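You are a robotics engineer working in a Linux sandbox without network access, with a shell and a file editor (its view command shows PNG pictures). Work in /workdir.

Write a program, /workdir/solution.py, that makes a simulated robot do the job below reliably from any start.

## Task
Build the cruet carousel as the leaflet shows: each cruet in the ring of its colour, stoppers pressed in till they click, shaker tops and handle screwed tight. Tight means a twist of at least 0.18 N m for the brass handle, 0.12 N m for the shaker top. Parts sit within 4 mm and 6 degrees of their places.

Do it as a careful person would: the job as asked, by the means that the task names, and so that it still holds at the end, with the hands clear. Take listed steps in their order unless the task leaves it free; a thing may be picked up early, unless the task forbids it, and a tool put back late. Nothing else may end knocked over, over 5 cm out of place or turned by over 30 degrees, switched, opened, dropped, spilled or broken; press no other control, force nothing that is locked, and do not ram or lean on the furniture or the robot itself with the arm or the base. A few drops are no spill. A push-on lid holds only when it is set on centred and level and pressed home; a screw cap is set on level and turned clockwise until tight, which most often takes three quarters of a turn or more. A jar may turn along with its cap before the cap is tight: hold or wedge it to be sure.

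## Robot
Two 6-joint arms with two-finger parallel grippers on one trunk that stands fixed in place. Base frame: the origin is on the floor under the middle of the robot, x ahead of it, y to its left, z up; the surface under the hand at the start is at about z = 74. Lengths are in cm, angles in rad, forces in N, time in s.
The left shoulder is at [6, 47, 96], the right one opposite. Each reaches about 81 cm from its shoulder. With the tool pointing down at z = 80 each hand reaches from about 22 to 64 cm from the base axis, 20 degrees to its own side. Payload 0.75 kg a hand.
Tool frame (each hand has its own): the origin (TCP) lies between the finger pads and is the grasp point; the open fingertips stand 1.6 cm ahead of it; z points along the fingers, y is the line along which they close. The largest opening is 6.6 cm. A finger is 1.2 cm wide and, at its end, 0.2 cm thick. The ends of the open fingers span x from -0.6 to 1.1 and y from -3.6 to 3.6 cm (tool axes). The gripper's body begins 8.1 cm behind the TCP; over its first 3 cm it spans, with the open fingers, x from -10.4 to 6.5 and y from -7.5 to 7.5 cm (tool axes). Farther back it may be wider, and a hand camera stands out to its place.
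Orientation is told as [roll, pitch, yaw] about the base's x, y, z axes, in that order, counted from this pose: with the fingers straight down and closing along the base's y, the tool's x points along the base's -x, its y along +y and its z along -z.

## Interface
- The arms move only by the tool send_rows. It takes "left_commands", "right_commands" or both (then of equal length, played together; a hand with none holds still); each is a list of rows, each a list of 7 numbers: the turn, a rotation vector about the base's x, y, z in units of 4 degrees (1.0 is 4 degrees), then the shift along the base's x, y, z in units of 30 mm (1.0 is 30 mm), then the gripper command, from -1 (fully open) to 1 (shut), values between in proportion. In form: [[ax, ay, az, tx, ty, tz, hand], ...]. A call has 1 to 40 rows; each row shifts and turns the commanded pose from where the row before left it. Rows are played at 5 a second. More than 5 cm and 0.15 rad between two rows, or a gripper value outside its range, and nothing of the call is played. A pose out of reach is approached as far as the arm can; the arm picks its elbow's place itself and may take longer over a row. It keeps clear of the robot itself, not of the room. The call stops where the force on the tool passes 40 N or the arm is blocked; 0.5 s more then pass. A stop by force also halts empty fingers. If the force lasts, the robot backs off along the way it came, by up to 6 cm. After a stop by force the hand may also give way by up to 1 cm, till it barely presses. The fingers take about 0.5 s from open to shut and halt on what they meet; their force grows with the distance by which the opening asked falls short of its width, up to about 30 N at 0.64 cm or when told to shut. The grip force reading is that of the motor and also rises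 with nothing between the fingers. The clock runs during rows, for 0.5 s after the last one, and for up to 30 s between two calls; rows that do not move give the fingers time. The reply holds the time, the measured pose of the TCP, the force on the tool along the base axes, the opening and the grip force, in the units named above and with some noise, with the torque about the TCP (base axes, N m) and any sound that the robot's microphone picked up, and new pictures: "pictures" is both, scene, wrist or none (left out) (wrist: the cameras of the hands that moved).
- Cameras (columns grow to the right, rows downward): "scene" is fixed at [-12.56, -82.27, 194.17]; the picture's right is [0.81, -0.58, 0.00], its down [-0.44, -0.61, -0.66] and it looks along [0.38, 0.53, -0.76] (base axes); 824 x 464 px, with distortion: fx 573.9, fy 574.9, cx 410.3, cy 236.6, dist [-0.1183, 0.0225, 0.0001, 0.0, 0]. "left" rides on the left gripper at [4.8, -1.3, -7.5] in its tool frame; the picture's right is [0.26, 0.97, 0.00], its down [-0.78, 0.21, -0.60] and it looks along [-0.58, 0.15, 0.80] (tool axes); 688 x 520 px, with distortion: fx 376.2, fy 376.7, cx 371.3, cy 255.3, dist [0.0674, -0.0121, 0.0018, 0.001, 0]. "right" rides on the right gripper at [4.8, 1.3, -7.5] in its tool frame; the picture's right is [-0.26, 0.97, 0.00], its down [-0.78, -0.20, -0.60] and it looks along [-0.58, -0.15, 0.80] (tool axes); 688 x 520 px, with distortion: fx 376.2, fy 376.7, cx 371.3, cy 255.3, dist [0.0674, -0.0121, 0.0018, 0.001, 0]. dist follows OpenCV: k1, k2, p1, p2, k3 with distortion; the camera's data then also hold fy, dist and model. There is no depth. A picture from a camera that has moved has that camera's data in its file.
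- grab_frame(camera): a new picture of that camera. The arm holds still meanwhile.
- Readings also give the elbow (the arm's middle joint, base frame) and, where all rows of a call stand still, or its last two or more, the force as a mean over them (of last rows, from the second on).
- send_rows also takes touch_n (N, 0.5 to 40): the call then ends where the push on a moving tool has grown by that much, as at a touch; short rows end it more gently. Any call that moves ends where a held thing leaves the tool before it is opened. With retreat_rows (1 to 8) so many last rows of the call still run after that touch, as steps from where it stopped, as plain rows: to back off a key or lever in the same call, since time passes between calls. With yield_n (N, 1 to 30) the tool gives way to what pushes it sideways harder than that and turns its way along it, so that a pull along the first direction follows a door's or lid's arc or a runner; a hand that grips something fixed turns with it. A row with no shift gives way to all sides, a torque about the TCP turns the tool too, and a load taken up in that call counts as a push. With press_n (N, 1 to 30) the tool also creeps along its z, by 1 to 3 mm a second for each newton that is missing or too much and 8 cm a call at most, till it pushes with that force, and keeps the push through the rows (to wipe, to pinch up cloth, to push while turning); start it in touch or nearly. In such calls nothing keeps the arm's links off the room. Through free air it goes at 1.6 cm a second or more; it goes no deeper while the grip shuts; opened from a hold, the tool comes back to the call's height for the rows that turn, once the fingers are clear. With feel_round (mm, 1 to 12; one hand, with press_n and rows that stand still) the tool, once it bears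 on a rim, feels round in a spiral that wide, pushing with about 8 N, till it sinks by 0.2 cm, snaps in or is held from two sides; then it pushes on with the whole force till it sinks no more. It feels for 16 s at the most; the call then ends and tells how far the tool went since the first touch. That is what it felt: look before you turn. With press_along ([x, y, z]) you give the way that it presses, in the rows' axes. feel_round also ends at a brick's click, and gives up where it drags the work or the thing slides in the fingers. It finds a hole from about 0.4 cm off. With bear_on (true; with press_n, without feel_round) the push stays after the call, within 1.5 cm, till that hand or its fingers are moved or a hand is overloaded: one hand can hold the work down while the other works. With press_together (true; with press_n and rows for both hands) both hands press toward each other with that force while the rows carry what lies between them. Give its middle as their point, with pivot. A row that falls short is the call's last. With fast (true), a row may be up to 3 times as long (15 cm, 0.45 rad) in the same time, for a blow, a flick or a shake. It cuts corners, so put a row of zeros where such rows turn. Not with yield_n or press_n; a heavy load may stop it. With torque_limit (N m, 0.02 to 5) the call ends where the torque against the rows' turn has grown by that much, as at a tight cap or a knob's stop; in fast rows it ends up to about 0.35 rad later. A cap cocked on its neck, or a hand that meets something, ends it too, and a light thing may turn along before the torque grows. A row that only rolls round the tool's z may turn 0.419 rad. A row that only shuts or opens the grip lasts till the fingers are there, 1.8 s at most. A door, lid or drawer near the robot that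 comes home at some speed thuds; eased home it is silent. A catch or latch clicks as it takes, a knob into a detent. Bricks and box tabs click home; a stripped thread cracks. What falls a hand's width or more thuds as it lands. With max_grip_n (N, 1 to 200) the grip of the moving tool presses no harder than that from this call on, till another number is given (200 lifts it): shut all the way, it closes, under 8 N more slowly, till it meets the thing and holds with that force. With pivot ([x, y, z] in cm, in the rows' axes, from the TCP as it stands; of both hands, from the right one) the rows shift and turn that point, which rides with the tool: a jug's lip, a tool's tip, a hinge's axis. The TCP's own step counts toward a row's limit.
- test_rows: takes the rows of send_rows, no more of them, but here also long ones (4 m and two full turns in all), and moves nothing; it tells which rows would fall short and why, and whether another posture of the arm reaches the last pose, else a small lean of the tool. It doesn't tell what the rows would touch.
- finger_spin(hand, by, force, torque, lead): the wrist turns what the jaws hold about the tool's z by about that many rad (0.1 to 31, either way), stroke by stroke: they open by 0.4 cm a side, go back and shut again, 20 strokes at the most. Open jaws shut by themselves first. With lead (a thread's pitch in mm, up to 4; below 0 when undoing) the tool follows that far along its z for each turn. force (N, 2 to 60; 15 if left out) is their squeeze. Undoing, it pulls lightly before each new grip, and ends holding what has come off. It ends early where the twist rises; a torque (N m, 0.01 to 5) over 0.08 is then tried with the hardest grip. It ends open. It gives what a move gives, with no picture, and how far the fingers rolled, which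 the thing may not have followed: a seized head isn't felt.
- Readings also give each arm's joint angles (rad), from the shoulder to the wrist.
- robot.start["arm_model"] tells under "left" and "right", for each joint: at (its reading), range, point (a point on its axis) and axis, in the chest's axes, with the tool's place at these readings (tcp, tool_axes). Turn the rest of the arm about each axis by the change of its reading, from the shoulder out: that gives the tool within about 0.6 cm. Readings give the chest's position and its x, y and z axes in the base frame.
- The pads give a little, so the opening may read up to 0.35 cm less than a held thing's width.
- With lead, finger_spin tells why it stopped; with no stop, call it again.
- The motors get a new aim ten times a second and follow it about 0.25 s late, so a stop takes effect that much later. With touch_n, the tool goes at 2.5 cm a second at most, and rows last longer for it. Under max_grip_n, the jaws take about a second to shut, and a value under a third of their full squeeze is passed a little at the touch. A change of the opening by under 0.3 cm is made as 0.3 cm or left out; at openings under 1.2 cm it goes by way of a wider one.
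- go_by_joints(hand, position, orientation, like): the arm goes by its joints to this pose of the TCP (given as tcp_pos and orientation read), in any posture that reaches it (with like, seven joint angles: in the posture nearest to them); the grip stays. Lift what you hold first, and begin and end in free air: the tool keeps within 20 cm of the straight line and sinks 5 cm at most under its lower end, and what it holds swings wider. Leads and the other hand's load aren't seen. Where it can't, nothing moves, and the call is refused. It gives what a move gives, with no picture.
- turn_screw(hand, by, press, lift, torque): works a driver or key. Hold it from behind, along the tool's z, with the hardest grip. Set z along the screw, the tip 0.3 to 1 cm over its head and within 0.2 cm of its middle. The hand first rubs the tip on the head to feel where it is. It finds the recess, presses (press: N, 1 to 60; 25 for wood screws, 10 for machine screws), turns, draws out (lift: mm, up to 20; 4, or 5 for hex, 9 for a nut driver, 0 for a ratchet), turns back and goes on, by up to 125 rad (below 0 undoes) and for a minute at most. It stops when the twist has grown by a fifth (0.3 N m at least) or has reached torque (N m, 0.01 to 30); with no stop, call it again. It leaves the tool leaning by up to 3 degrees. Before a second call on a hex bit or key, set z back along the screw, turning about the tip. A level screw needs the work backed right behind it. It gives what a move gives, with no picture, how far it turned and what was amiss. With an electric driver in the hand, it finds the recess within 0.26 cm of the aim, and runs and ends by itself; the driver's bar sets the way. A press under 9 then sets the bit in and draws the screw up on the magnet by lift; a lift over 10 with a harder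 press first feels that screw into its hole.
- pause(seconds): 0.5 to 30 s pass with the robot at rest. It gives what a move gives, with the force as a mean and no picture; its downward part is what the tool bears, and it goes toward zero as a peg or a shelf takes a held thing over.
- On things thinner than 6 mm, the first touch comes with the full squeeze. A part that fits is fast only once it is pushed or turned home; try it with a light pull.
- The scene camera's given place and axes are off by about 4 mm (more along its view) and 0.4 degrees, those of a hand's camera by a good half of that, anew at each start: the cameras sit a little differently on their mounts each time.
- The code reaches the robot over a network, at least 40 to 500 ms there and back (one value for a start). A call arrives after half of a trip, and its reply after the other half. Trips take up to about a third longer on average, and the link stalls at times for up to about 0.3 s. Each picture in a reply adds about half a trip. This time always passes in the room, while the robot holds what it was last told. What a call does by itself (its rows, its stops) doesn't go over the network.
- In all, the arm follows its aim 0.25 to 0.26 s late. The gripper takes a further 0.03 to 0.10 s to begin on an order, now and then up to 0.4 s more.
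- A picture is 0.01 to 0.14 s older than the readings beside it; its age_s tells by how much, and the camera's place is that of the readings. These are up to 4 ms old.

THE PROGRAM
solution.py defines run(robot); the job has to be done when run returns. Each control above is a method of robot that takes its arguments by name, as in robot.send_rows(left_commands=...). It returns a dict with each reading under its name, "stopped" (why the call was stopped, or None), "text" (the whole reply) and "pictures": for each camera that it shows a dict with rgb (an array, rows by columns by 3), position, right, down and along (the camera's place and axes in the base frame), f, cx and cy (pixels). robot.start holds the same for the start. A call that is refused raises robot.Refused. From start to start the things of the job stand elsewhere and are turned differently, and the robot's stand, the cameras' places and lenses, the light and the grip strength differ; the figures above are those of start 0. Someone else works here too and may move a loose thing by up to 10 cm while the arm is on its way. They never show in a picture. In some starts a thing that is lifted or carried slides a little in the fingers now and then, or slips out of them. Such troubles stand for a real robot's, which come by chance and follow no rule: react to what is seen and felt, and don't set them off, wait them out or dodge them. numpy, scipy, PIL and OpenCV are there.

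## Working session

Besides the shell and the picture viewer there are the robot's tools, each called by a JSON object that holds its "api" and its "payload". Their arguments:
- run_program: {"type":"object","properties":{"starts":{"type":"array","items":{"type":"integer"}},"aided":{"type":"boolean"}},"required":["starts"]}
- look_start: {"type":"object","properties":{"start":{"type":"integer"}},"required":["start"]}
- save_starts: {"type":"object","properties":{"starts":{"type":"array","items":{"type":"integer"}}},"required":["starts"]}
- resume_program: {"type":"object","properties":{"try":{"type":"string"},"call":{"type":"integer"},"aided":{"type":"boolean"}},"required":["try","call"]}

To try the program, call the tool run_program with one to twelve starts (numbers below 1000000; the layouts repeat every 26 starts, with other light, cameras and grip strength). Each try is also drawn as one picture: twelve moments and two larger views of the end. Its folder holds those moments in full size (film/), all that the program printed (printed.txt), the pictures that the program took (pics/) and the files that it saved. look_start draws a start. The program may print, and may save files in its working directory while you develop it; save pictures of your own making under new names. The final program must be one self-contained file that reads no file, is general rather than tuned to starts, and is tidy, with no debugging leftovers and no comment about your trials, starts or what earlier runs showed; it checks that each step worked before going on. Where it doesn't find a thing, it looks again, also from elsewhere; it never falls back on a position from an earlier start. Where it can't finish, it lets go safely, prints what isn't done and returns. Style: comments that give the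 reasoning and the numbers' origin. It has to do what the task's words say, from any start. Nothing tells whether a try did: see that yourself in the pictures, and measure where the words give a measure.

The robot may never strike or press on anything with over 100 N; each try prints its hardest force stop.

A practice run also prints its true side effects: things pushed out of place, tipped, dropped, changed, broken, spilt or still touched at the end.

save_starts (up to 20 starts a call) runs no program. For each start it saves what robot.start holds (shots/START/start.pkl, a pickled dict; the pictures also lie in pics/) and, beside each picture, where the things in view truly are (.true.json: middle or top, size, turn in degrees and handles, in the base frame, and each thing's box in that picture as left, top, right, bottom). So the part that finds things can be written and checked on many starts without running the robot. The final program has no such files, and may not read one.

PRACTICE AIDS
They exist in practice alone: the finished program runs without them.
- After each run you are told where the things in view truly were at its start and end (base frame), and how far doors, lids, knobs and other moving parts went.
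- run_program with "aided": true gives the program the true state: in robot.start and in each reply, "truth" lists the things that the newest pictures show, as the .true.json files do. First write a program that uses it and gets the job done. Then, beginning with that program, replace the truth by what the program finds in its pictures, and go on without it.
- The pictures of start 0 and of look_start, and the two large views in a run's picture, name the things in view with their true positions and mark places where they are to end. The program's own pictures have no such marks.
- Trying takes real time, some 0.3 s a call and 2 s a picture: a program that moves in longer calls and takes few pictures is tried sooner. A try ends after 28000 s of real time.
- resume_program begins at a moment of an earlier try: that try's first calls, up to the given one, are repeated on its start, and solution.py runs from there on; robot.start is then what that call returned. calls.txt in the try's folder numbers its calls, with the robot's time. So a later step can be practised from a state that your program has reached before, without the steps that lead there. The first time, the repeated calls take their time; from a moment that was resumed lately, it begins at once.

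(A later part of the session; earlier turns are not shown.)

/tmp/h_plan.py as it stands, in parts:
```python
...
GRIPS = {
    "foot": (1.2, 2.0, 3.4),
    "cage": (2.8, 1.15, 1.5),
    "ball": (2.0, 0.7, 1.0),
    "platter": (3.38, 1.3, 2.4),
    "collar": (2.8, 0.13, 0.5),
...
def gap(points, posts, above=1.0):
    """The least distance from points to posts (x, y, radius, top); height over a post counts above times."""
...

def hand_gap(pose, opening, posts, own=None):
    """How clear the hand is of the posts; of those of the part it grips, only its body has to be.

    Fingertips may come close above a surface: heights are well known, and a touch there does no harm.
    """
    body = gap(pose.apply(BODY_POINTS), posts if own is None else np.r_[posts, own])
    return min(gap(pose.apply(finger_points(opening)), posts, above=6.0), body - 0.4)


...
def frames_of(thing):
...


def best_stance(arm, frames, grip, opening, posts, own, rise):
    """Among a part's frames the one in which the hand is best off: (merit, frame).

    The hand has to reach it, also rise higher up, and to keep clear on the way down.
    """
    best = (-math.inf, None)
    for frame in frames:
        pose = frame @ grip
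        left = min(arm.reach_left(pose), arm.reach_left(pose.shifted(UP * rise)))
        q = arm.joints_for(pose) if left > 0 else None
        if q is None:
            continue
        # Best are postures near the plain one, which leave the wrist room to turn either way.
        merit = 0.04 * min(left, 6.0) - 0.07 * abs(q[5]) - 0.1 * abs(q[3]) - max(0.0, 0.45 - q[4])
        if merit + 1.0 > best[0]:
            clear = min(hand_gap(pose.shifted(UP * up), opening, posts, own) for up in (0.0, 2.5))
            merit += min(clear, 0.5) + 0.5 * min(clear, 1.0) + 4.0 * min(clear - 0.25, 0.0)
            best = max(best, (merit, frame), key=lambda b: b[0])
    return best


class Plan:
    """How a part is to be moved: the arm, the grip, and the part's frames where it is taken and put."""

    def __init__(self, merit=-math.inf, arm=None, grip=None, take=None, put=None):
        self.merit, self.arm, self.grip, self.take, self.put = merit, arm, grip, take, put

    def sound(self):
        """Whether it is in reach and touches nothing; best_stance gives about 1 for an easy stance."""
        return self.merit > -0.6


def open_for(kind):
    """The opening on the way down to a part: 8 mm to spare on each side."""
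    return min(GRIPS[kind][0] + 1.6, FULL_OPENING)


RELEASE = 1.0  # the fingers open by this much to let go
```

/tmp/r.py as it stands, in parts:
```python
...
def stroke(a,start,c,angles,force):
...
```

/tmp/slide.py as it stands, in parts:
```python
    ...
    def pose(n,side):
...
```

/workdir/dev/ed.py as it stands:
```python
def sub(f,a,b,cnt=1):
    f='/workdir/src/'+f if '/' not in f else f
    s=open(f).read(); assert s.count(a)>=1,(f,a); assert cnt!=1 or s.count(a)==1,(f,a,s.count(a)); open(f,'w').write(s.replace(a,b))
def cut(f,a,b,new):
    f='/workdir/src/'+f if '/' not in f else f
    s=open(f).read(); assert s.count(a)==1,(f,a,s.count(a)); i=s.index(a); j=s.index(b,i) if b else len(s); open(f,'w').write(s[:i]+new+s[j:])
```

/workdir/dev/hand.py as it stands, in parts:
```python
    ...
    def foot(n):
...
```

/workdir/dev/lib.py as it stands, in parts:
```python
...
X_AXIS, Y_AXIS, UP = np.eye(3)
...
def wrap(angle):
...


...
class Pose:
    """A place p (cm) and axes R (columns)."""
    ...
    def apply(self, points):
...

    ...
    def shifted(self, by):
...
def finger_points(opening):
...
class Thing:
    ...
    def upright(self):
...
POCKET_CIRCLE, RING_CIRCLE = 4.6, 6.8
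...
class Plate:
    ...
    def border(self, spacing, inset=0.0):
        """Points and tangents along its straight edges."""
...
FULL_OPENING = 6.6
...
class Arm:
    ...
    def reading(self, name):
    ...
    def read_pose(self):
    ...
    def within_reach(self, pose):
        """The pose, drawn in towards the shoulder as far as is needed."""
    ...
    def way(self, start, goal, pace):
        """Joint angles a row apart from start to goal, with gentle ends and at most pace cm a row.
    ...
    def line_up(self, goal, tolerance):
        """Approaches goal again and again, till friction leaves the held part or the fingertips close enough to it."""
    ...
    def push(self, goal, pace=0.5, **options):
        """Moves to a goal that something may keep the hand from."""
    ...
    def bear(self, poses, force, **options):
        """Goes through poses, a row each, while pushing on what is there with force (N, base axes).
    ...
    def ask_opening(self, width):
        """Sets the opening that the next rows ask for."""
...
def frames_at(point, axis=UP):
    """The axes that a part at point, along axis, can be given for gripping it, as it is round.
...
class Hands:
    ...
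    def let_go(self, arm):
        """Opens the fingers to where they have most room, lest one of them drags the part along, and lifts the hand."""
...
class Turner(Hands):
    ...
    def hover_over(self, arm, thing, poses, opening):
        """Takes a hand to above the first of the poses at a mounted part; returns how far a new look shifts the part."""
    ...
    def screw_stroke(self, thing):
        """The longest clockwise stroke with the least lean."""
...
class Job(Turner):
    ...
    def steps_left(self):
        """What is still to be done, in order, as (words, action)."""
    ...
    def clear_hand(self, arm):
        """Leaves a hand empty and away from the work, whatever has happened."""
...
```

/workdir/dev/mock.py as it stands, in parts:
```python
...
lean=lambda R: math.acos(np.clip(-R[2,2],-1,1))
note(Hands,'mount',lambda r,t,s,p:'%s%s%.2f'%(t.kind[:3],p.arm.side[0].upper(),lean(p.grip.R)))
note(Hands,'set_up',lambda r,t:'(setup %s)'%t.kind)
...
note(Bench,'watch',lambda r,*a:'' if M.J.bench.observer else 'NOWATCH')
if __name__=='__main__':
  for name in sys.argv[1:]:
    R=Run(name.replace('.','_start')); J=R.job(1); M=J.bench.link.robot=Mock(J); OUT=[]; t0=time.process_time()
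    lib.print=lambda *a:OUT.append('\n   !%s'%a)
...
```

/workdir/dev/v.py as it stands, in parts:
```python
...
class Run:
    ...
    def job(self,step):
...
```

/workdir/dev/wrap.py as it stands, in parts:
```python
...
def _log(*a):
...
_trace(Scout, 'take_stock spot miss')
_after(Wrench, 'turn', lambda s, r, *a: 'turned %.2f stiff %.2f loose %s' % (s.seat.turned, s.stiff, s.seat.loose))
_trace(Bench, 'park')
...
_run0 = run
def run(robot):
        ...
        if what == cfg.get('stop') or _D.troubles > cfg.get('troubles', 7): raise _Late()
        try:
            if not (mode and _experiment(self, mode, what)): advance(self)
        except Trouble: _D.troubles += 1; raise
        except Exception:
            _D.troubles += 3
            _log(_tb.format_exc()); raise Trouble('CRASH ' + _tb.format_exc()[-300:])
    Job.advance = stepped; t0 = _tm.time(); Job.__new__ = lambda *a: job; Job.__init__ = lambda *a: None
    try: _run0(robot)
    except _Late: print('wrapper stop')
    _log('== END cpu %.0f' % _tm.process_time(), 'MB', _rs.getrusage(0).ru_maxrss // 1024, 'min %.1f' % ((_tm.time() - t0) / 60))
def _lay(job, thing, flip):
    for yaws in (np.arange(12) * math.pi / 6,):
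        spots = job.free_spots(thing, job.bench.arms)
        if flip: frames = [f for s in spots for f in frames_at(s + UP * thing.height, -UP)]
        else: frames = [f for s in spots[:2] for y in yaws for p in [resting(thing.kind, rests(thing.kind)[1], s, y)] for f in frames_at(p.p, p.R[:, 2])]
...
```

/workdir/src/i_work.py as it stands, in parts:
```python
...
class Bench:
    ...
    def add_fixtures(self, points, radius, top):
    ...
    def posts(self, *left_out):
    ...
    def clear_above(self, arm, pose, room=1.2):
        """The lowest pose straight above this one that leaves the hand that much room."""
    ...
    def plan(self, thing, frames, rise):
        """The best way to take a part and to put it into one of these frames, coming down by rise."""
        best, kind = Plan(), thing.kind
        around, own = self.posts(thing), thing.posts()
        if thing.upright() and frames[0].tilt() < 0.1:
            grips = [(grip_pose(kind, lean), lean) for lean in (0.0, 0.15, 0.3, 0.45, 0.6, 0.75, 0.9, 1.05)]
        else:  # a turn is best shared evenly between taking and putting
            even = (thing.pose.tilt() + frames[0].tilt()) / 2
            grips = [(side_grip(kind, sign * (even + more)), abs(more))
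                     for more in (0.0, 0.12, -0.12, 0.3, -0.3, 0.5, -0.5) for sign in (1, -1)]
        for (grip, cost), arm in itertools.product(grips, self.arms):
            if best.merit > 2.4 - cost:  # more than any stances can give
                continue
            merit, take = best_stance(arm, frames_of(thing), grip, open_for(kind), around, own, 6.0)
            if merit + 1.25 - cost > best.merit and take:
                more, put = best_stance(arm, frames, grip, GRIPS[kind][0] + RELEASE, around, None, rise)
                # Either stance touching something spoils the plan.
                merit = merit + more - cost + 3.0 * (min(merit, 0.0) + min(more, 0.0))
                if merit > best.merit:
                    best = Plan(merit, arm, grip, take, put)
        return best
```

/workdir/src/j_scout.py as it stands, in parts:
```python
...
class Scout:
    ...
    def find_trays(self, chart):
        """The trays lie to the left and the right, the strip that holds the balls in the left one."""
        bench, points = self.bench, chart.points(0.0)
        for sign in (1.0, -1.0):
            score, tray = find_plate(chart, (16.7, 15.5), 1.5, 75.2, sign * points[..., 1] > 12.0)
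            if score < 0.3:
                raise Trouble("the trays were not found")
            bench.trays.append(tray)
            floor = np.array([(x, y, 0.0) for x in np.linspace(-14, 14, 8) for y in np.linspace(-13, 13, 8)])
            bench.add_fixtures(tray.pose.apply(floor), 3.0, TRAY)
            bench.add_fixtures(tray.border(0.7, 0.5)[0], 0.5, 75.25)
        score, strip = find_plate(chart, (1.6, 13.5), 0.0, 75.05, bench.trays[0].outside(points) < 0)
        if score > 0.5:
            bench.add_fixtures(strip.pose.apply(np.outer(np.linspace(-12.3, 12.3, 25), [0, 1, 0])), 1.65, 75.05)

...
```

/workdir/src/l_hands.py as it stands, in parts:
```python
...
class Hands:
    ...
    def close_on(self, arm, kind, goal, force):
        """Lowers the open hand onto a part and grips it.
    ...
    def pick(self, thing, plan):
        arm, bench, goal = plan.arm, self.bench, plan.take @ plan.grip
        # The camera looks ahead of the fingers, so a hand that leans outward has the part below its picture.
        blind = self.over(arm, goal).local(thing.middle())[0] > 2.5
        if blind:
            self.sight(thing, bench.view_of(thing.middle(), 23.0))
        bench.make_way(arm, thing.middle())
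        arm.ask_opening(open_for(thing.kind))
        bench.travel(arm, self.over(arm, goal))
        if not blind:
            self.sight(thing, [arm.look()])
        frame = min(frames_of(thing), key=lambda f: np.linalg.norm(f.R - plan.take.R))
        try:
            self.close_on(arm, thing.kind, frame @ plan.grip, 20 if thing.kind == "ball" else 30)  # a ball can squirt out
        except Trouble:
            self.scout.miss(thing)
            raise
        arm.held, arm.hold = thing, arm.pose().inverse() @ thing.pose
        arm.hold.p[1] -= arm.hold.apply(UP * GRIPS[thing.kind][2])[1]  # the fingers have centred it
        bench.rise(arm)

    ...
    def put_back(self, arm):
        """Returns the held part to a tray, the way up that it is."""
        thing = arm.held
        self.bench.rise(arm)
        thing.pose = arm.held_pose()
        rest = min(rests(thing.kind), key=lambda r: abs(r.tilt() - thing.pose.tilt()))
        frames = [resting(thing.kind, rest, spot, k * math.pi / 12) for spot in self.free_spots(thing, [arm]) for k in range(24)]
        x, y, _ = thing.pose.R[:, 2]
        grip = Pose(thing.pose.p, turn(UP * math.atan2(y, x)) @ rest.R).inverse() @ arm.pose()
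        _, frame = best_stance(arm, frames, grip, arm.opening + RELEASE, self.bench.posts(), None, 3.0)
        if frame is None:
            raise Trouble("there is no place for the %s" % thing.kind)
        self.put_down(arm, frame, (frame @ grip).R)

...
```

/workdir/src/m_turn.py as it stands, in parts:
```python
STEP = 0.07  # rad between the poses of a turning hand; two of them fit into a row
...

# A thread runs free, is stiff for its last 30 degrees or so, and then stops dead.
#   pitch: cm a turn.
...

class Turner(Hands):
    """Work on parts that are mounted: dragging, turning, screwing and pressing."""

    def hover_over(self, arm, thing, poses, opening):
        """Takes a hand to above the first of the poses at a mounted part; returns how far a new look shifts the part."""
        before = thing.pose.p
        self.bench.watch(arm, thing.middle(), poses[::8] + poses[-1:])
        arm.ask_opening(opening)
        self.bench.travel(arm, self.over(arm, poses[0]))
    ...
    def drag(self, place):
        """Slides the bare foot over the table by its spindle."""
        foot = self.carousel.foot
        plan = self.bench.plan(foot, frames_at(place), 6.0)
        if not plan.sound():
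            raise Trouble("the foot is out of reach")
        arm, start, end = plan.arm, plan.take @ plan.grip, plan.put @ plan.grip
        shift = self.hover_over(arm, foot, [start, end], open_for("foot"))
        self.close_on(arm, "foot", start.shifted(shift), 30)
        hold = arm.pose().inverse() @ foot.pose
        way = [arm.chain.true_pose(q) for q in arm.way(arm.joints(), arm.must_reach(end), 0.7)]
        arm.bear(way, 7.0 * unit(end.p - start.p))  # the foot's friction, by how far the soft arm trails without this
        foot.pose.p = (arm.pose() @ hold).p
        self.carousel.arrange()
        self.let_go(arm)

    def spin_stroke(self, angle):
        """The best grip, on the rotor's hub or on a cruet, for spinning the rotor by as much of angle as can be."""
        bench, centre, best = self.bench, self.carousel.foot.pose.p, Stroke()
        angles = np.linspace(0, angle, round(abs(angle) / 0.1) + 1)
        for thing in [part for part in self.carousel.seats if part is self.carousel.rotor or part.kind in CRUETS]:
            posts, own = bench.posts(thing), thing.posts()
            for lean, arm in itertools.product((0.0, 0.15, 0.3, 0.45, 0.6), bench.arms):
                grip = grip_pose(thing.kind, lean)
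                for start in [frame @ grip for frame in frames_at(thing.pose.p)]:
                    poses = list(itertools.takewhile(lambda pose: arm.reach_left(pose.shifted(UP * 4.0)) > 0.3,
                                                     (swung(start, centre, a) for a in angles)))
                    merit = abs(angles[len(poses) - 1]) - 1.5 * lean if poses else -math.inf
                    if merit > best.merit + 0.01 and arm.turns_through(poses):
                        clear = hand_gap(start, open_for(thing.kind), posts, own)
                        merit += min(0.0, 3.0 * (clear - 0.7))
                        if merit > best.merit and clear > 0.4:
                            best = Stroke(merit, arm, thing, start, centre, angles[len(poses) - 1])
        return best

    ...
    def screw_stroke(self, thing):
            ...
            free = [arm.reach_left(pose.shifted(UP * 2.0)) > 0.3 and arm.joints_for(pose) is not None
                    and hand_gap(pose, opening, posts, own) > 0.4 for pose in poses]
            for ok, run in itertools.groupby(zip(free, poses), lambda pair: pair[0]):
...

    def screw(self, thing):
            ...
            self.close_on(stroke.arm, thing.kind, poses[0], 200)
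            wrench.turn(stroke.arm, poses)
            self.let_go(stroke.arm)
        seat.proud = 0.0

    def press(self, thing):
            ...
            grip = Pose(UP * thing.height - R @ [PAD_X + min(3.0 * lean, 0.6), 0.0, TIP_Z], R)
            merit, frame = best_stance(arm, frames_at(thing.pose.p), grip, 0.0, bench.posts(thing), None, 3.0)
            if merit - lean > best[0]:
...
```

```bash
cd /workdir/dev; export PYTHONPATH=.:$PYTHONPATH; cat > /tmp/e1.py <<'E'
from ed import *
cut('m_turn.py','# A thread runs free, is stiff','class Turner(Hands):','''# A thread runs free, grows stiff over its last 30 degrees or so, and then stops dead.
#   pitch: cm a turn.
#   free: the angle (rad) that surely runs free, a little less than the thread's length gives.
#   twist: what the task asks for (N m).
#   pushes, side: N, downward while it runs free and after that, and outward after that. A shaker
#     would spin along in its ring, so it is wedged against the ring's floor and wall. The pads slide
#     under some 18 N, and the shaker tips under a side force of a third of the push.
#   higher: the pads creep down under a push. They start this much higher (cm), since fingertips
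#     that reach the shaker's shoulder would turn the shaker, not its top.
#   stride: the steps between two readings of the twist, once it is stiff.
Thread = collections.namedtuple("Thread", "pitch free twist pushes side higher stride")
THREADS = {"handle": Thread(0.14, 26.0, 0.18, (2.0, 2.0), 0.0, 0.0, 1),
           "top": Thread(0.35, 8.4, 0.12, (5.0, 15.0), 4.0, 0.45, 3)}


class Wrench:
    """Turns a gripped part clockwise and feels when it is tight."""

    FRICTION = 0.035  # what the wrist reads while a thread runs free (N m); a reading scatters by as much
    PROOF = 0.3  # it is tight once a run of readings lies this much, in all, above the twist asked for

    def __init__(self, thread, seat):
        self.thread, self.seat = thread, seat
        self.free, (self.light, self.push) = thread.free, thread.pushes
        self.surplus = 0.0

    def felt(self, arm):
        """The twist about the upright, from the last joint alone: the others' friction is far larger."""
        axis = arm.read_pose().R[:, 2]
        return float(np.dot(arm.reading("ft_torque"), axis) / axis[2]) - self.FRICTION

    def descent(self, steps):
        return self.thread.pitch * STEP * steps / (2 * math.pi)

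    def note(self, steps):
        self.seat.turned += STEP * steps
        self.seat.proud = max(0.0, self.seat.proud - self.descent(steps))

    def turn(self, arm, poses, outward):
        """One stroke through these poses. Tightening gets a stroke of its own, for the sake of a fresh grip."""
        # Some 5 mm of creep leave the fingertips 2 mm, their own error, above the shoulder.
        floor, height = poses[0].p[2] - self.seat.proud - 0.53, arm.pose().p[2]
        poses = [Pose([*pose.p[:2], height - self.descent(k)], pose.R) for k, pose in enumerate(poses)]
        if self.seat.turned < self.free:
            self.run_down(arm, poses)
        else:
            self.tighten(arm, poses, outward * self.thread.side - UP * self.push, floor)

    def run_down(self, arm, poses):
        steps = min(len(poses) - 1, math.ceil((self.free - self.seat.turned) / STEP))
        if arm.bear(poses[steps % 2:steps + 1:2], -UP * self.light, torque_limit=0.4):
            steps = int(np.argmin([np.linalg.norm(pose.R - arm.pose().R) for pose in poses]))
            self.free = 0.0  # the rest has to go by feel
        self.note(steps)

    def tighten(self, arm, poses, force, floor):
        """Turns on by feel, till the part is tight, the poses are used up or the grip has given way."""
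        done, steps = 0, 1
        # Fingers that lose their hold on the knurl's flats close a little.
        while steps and self.seat.loose and arm.opening > arm.width - 0.15:
            if arm.bear(poses[done + steps:done:-2][::-1], force):
                return
            self.note(steps)
            if arm.pose().p[2] < floor:
                self.push *= 0.95 if done < 8 else 1.0  # pads that slide at once belong to a weak hand
                return
            twist = self.felt(arm)
            if done:  # the first step only takes up the play
                self.surplus = max(0.0, self.surplus + twist - self.thread.twist)
            self.seat.loose = self.surplus < self.PROOF
            done += steps
            steps = min(self.thread.stride if twist > 0.06 or self.surplus else 6, len(poses) - 1 - done)


''')
sub('m_turn.py','''            wrench.turn(stroke.arm, poses)
''','''            # A side force along the radius leaves the rotor at rest.
            wrench.turn(stroke.arm, poses, (thing.pose.p - self.carousel.foot.pose.p) * [1, 1, 0] / RING_CIRCLE)
''')
# narrower openings, closing sweep
sub('h_plan.py','''def hand_gap(pose, opening, posts, own=None):
    """How clear the hand is of the posts; of those of the part it grips, only its body has to be.
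''','''def hand_gap(pose, openings, posts, own=None):
    """How clear of the posts the hand is at these openings; of the gripped part's own, only its body has to be.
''')
sub('h_plan.py','''    return min(gap(pose.apply(finger_points(opening)), posts, above=6.0), body - 0.4)''',
'''    fingers = np.concatenate([finger_points(opening) for opening in openings])
    return min(gap(pose.apply(fingers), posts, above=6.0), body - 0.4)''')
sub('h_plan.py','def best_stance(arm, frames, grip, opening, posts','def best_stance(arm, frames, grip, openings, posts')
sub('h_plan.py','pose.shifted(UP * up), opening, posts','pose.shifted(UP * up), openings, posts')
cut('h_plan.py','class Plan:',None,'''class Plan:
    """How a part is to be moved: the arm, the grip, the opening, and the part's frames where it is taken and put."""

    def __init__(self, merit=-math.inf, arm=None, grip=None, opening=None, take=None, put=None):
        self.merit, self.arm, self.grip, self.opening, self.take, self.put = merit, arm, grip, opening, take, put

    def sound(self):
        """Whether it is in reach and touches nothing; best_stance gives about 1 for an easy stance."""
        return self.merit > -0.6

    def bearable(self):
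        """Whether the hand brushes nothing by more than 2 mm, which is the margin in the posts' sizes."""
        return self.merit > -7.5


def open_for(kind, spare=0.8):
    """The opening on the way down to a part, with so much to spare on each side."""
    return min(GRIPS[kind][0] + 2 * spare, FULL_OPENING)


SPARES = {0.8: 0.0, 0.5: 0.3, 0.3: 0.6}  # where room is short it may be less: what each costs in merit
RELEASE = 1.0  # the fingers open by this much to let go
''')
cut('i_work.py','        for (grip, cost), arm in itertools.product(grips, self.arms):',None,'''        for spare, (grip, cost), arm in itertools.product(SPARES, grips, self.arms):
            cost, openings = cost + SPARES[spare], (GRIPS[kind][0], open_for(kind, spare))
            if best.merit > 2.4 - cost:  # more than any stances can give
                continue
            merit, take = best_stance(arm, frames_of(thing), grip, openings, around, own, 6.0)
            if merit + 1.25 - cost > best.merit and take:
                more, put = best_stance(arm, frames, grip, [GRIPS[kind][0] + RELEASE], around, None, rise)
                # Either stance touching something spoils the plan.
                merit = merit + more - cost + 3.0 * (min(merit, 0.0) + min(more, 0.0))
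                if merit > best.merit:
                    best = Plan(merit, arm, grip, openings[1], take, put)
        return best
''')
sub('l_hands.py','        arm.ask_opening(open_for(thing.kind))\n','        arm.ask_opening(plan.opening)\n')
sub('l_hands.py','''        try:
            self.close_on(arm, thing.kind, frame @ plan.grip,''','''        if plan.opening < open_for(thing.kind):
            arm.line_up(arm.within_reach(bench.clear_above(arm, frame @ plan.grip)), 0.12)
        try:
            self.close_on(arm, thing.kind, frame @ plan.grip,''')
sub('l_hands.py','best_stance(arm, frames, grip, arm.opening + RELEASE,','best_stance(arm, frames, grip, [arm.opening + RELEASE],')
sub('m_turn.py','hand_gap(start, open_for(thing.kind), posts, own)','hand_gap(start, [open_for(thing.kind)], posts, own)')
sub('m_turn.py','hand_gap(pose, opening, posts, own)','hand_gap(pose, [opening], posts, own)')
sub('m_turn.py','grip, 0.0, bench.posts(thing)','grip, [0.0], bench.posts(thing)')
sub('m_turn.py','''[start, end], open_for("foot"))''','''[start, end], plan.opening)''')
sub('l_hands.py','''        if not plan.sound():
            others = [t for t in bench.things if t.upright()''','''        if not plan.bearable():
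            others = [t for t in bench.things if t.upright()''')
sub('j_scout.py','bench.add_fixtures(tray.border(0.7, 0.5)[0], 0.5, 75.25)','bench.add_fixtures(tray.border(0.4, 0.25)[0], 0.35, 75.25)  # the walls are 4 mm thick')
E
python /tmp/e1.py; sed -n 205,235p ../src/l_hands.py; cat dev.sh
```

```text
            raise Trouble("there is no place for the %s" % thing.kind)
        self.put_down(arm, frame, (frame @ grip).R)

    def set_up(self, thing, make_room=True):
        """Moves a part one step nearer to standing upright in a roomy place.

        One that is upside down, or lies where the hand can't raise it, is first laid down crosswise to
        the arm: there the wrist can lean either way. If it is hemmed in, a neighbour is moved instead.
        """
        bench, spots, now = self.bench, self.free_spots(thing, self.bench.arms), thing.pose
        stood = [frame for spot in spots for frame in frames_at(spot)]
        plan = Plan() if thing.inverted() else bench.plan(thing, stood, 3.0)
        for spot, yaw in itertools.product(spots, (1.8, -1.8, 1.2, -1.2, 2.4, -2.4)):
            if plan.sound() or thing.upright():
                break
            bearing = min(bench.arms, key=lambda arm: arm.distance(spot)).bearing(spot)
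            laid = thing.pose = resting(thing.kind, rests(thing.kind)[1], spot, bearing + yaw)
            raisable, thing.pose = bench.plan(thing, stood, 3.0).sound(), now
            if raisable:
                plan = bench.plan(thing, frames_at(laid.p, laid.R[:, 2]), 3.0)
        if not plan.bearable():
            others = [t for t in bench.things if t.upright() and t is not thing and t not in self.carousel.parts()]
            others = [t for t in others if t.away(thing.middle()) < t.radius + 10.0]  # as far as the hand's body reaches
            if not (others and make_room):
                raise Trouble("there is no clear grip for the %s" % thing.kind)
            return self.set_up(max(others, key=lambda t: t.height - t.away(thing.middle())), False)
        self.pick(thing, plan)
        self.put_down(plan.arm, plan.put, (plan.put @ plan.grip).R)
#!/bin/bash
# dev.sh "{'minutes':60, 'stop':'mount a lid', START:'mode'}": builds solution.py with the development wrapper
cd /workdir; cat src/[a-z]_*.py > dev/lib.py; cat dev/lib.py dev/wrap.py > solution.py; echo "${1:-dict()}" > dev/cfg; python -m py_compile solution.py
```

```bash
cd /workdir/dev; export PYTHONPATH=.:$PYTHONPATH; cat > /tmp/e2.py <<'E'
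from ed import *
sub('l_hands.py','''                plan = bench.plan(thing, frames_at(laid.p, laid.R[:, 2]), 3.0)
''','''                plan = max(plan, bench.plan(thing, frames_at(laid.p, laid.R[:, 2]), 3.0), key=lambda p: p.merit)
''')
sub('/workdir/dev/mock.py',"""R=Run(name.replace('.','_start')); J=R.job(1);""","""R=Run(name.replace('.','_start')); J=R.job(1); rewall(J);""")
sub('/workdir/dev/mock.py',"if __name__=='__main__':","""def rewall(J):
    b=J.bench; F=b.fixtures; old=(F[:,2]==.5)&(F[:,3]==75.25)
    if old.any():
        b.fixtures=F[~old]
        for t in b.trays: b.add_fixtures(t.border(0.4,0.25)[0],0.35,75.25)
if __name__=='__main__':""")
sub('/workdir/dev/mock.py',"""'%s%s%.2f'%(t.kind[:3],p.arm.side[0].upper(),lean(p.grip.R)))""","""'%s%s%.2f%s'%(t.kind[:3],p.arm.side[0].upper(),lean(p.grip.R),'' if p.opening>=open_for(t.kind) else '<%.1f m%.1f>'%((p.opening-GRIPS[t.kind][0])/2,p.merit)))""")
sub('/workdir/dev/wrap.py',"'turned %.2f stiff %.2f loose %s' % (s.seat.turned, s.stiff, s.seat.loose)","'turned %.2f surplus %.2f loose %s' % (s.seat.turned, s.surplus, s.seat.loose)")
E
python /tmp/e2.py; ./dev.sh; (python mock.py 028.10 027.11 026.18 028.13 > /tmp/m1 2>&1 &  python mock.py 027.9 026.19 026.20 028.15 > /tmp/m2 2>&1; wait); cat /tmp/m1 /tmp/m2; ls ../runs | grep "02[67]"| tr '\n' ' '
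```

```text
028.10 cpu 40 calls 610 rows 3998 pics 165 drag[38.36  4.5 ] cagR0.30 balL0.00 balL0.00 balL0.00 balL0.00 balL0.00 balL0.00 plaL0.00 colL0.15<0.3 m0.5> hanL0.00 [5.2] [5.2] [5.2] [5.2] [5.2] [5.2] [5.2] [5.2] salR0.15 pepR0.15 chiR0.30 (spin 2.2/2.4) vinR0.30 soyR0.60 lidR0.15 stoR0.00 press (setup stopper) (setup stopper) stoR0.30 press (spin -2.3/-2.3) topR0.00 [5.2] [5.2] [5.2] [5.2] topR0.15 [2.2] (spin 3.1/3.1) [5.2] [5.2] [5.2] 
   !The carousel is built.
027.11 cpu 36 calls 617 rows 4175 pics 171 drag[43.36  5.  ] cagR0.45 balL0.00 balL0.00 balL0.00 balL0.00 balL0.15 (spin 3.1/3.1) balL0.00 plaL0.15 colL0.00 hanL0.15 [5.2] [5.2] [5.2] [5.2] [5.2] [5.2] [5.2] [5.2] salR0.15 chiR0.30 pepR0.45 vinR0.60 (spin -2.6/-2.9) soyR0.00 (spin -2.5/-2.8) lidR0.00 stoR0.30 press (setup stopper) (spin 2.2/2.2) stoR0.15 press (spin 1.3/1.3) topR0.00 [5.2] [5.2] [5.2] [5.2] topR0.30 [5.2] [5.2] [5.2] [5.2] 
   !The carousel is built.
026.18 cpu 38 calls 588 rows 3770 pics 159 drag[33.16  5.  ] cagR0.15 balL0.00 balL0.00 balL0.00 balL0.00 balL0.00 balL0.00 plaL0.00 colL0.00 hanL0.00 [5.2] [5.2] [5.2] [5.2] [5.2] [5.2] [5.2] [5.2] salR0.00 pepR0.15 chiR0.30 (spin 2.5/2.5) vinR0.15 soyR0.30 lidR0.00 stoR0.00 press (setup stopper) (setup stopper) stoR0.15 press (spin -2.5/-2.5) NOWATCH topR0.00 [5.2] [5.2] [5.2] [5.2] topR0.00 [5.2] [5.2] [5.2] [5.2] 
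   !The carousel is built.
028.13 cpu 32 calls 580 rows 3833 pics 161 drag[33.  -0.5] cagR0.00 balL0.00 balL0.00 balL0.00 balL0.00 balL0.00 (spin 2.9/2.9) balL0.00 plaL0.00 colL0.00 hanL0.15 [5.2] [5.2] [5.2] [5.2] [5.2] [5.2] [5.2] [5.2] salR0.00 chiR0.00 pepR0.00 (spin 2.2/2.2) vinR0.00 soyR0.00 lidR0.00 stoR0.00 press stoR0.00 press (spin -2.5/-2.5) topR0.00 [5.2] [5.2] [5.2] [5.2] topR0.00 [5.2] [5.2] [5.2] [5.2] 
   !The carousel is built.
027.9 cpu 43 calls 696 rows 4426 pics 191 drag[47.76 -4.5 ] cagR0.30 balL0.30 balL0.30 balL0.45 (spin 2.0/2.0) balL0.30 balL0.30 (spin 2.1/2.1) balL0.30 plaL0.60 colL0.45 hanL0.60 [2.2] [2.2] [2.2] [2.2] [2.2] [2.2] [2.2] [2.2] [2.2] [2.2] [2.2] [2.2] [2.2] [2.2] [2.2] [2.2] salR0.00 chiR0.15 (spin -2.1/-2.1) NOWATCH pepR0.00 vinR0.60 soyR0.60 (spin 2.5/2.5) lidR0.00 stoR0.15 press (spin 2.4/2.5) stoR0.00 press topR0.15 [2.6] [2.6] [2.6] [2.6] [2.6] [2.6] (spin 2.5/2.6) topR0.00 [5.2] [5.2] [5.2] [5.2] 
   !The carousel is built.
026.19 cpu 37 calls 640 rows 4064 pics 179 drag[41.92 -0.5 ] cagR0.15 balL0.00 balL0.00 balL0.15 balL0.15 (spin -2.6/-2.6) balL0.00 balL0.00 plaL0.30 colL0.15 hanL0.45 [2.2] [2.2] [2.2] [2.2] [2.2] [2.2] [2.6] [2.6] [2.6] [2.6] [2.6] [2.6] [2.4] [2.4] [2.4] salR0.00 chiR0.15 (spin -2.0/-2.0) pepR0.00 soyR0.45 (spin -2.5/-2.5) vinR0.30 lidR0.00 stoR0.00 press stoR0.15 press (spin -2.5/-2.5) topR0.00 [5.2] [5.2] [5.2] [5.2] topR0.00 [5.2] [5.2] [5.2] [5.2] 
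   !The carousel is built.
026.20 cpu 36 calls 603 rows 4074 pics 161 drag[ 38.4 -10. ] cagR0.00 balR0.15 balL0.15 balL0.30 (spin -1.9/-1.9) balL0.15 balL0.30 (spin -2.1/-2.1) balL0.15 plaL0.45 colL0.45 hanL0.45 [5.2] [5.2] [5.2] [5.2] [5.2] [5.2] [5.2] [5.2] salR0.00 chiR0.00 vinR0.00 pepR0.00 soyR0.00 lidR0.00 stoR0.00 press (setup stopper) (setup stopper) stoR0.00 press topR0.00 [5.2] [5.2] [5.2] [5.2] topR0.00 [5.2] [5.2] [5.2] [5.2] 
   !The carousel is built.
028.15 cpu 42 calls 619 rows 4133 pics 173 drag[38.16 -0.5 ] cagR0.00 balL0.00 balL0.00 balL0.15 balL0.30 (spin -2.3/-2.3) balL0.00 balL0.00 plaL0.15 colL0.00 hanL0.15 [5.2] [5.2] [5.2] [5.2] [5.2] [5.2] [5.2] [5.2] salR0.00 chiR0.00 pepR0.00 vinR0.30 (spin -2.9/-2.9) soyR0.15 (spin -2.5/-2.5) lidR0.00 stoR0.00 press (setup stopper) (setup stopper) (spin 2.5/2.5) stoR0.00 press topR0.00 [5.2] [5.2] [5.2] [5.2] (spin 2.5/2.5) topR0.00 [5.2] [5.2] [5.2] [5.2] 
   !The carousel is built.
026_start0 026_start1 026_start10 026_start18 026_start19 026_start20 026_start24 026_start4 026_start5 026_start9 027_start11 027_start12 027_start19 027_start2 027_start20 027_start3 027_start6 027_start7 027_start8 027_start9 
```

```bash
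cd /workdir/dev; export PYTHONPATH=.:$PYTHONPATH; cat > /tmp/e3.py <<'E'
from ed import *
W='/workdir/dev/wrap.py'
sub(W,"""    try: _run0(robot)
""","""    try:
        _run0(robot)
        if cfg.get('wedge') and not job.steps_left():
            try: _wedge(job, start)
            except Exception as e: _log('WEDGE', _tb.format_exc())
            for arm in job.bench.arms: job.clear_hand(arm)
""")
open(W,'a').write('''def _wedge(job, start):
    thing = [t for t in job.carousel.seats if t.kind == 'top'][-1]
    S = [(15, 0), (15, 4), (15, -4), (12, 4), (12, 7), (15, 7), (10, 5), (15, 2), (12, -4), (13, 10)]
    S = [S[i] for i in np.random.default_rng(start).permutation(len(S))]
    for k in range(4):
        if not S: break
        stroke = job.screw_stroke(thing); poses, arm = stroke.poses(), stroke.arm
        shift = job.hover_over(arm, thing, poses, GRIPS['top'][0] + RELEASE)
        poses = [p.shifted(shift) for p in poses]
        job.close_on(arm, 'top', poses[0], 200)
        floor, h = poses[0].p[2] - 0.53, arm.pose().p[2]
        poses = [Pose([*p.p[:2], h], p.R) for p in poses]; done = 0; w = Wrench(THREADS['top'], None)
        out = (thing.pose.p - job.carousel.foot.pose.p) * [1, 1, 0] / RING_CIRCLE
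        while S and done + 18 < len(poses) and arm.pose().p[2] > floor:
            P, s = S.pop(); T = []; z0 = arm.pose().p[2]
            for _ in range(6):
                if arm.bear(poses[done + 3:done:-2][::-1], out * s - UP * P): break
                done += 3; T.append(w.felt(arm))
                if arm.pose().p[2] < floor: break
            _log('EXP', P, s, 'T', np.round(100 * np.array(T)).astype(int).tolist(), 'dz %.1f' % (10 * (arm.pose().p[2] - z0)), 'dr %.1f' % (10 * (arm.pose().p - poses[done].p) @ out))
        job.let_go(arm)
''')
E
python /tmp/e3.py; ./dev.sh "{'minutes':105,'troubles':6,'wedge':1}"
```

```text
(no output)
```

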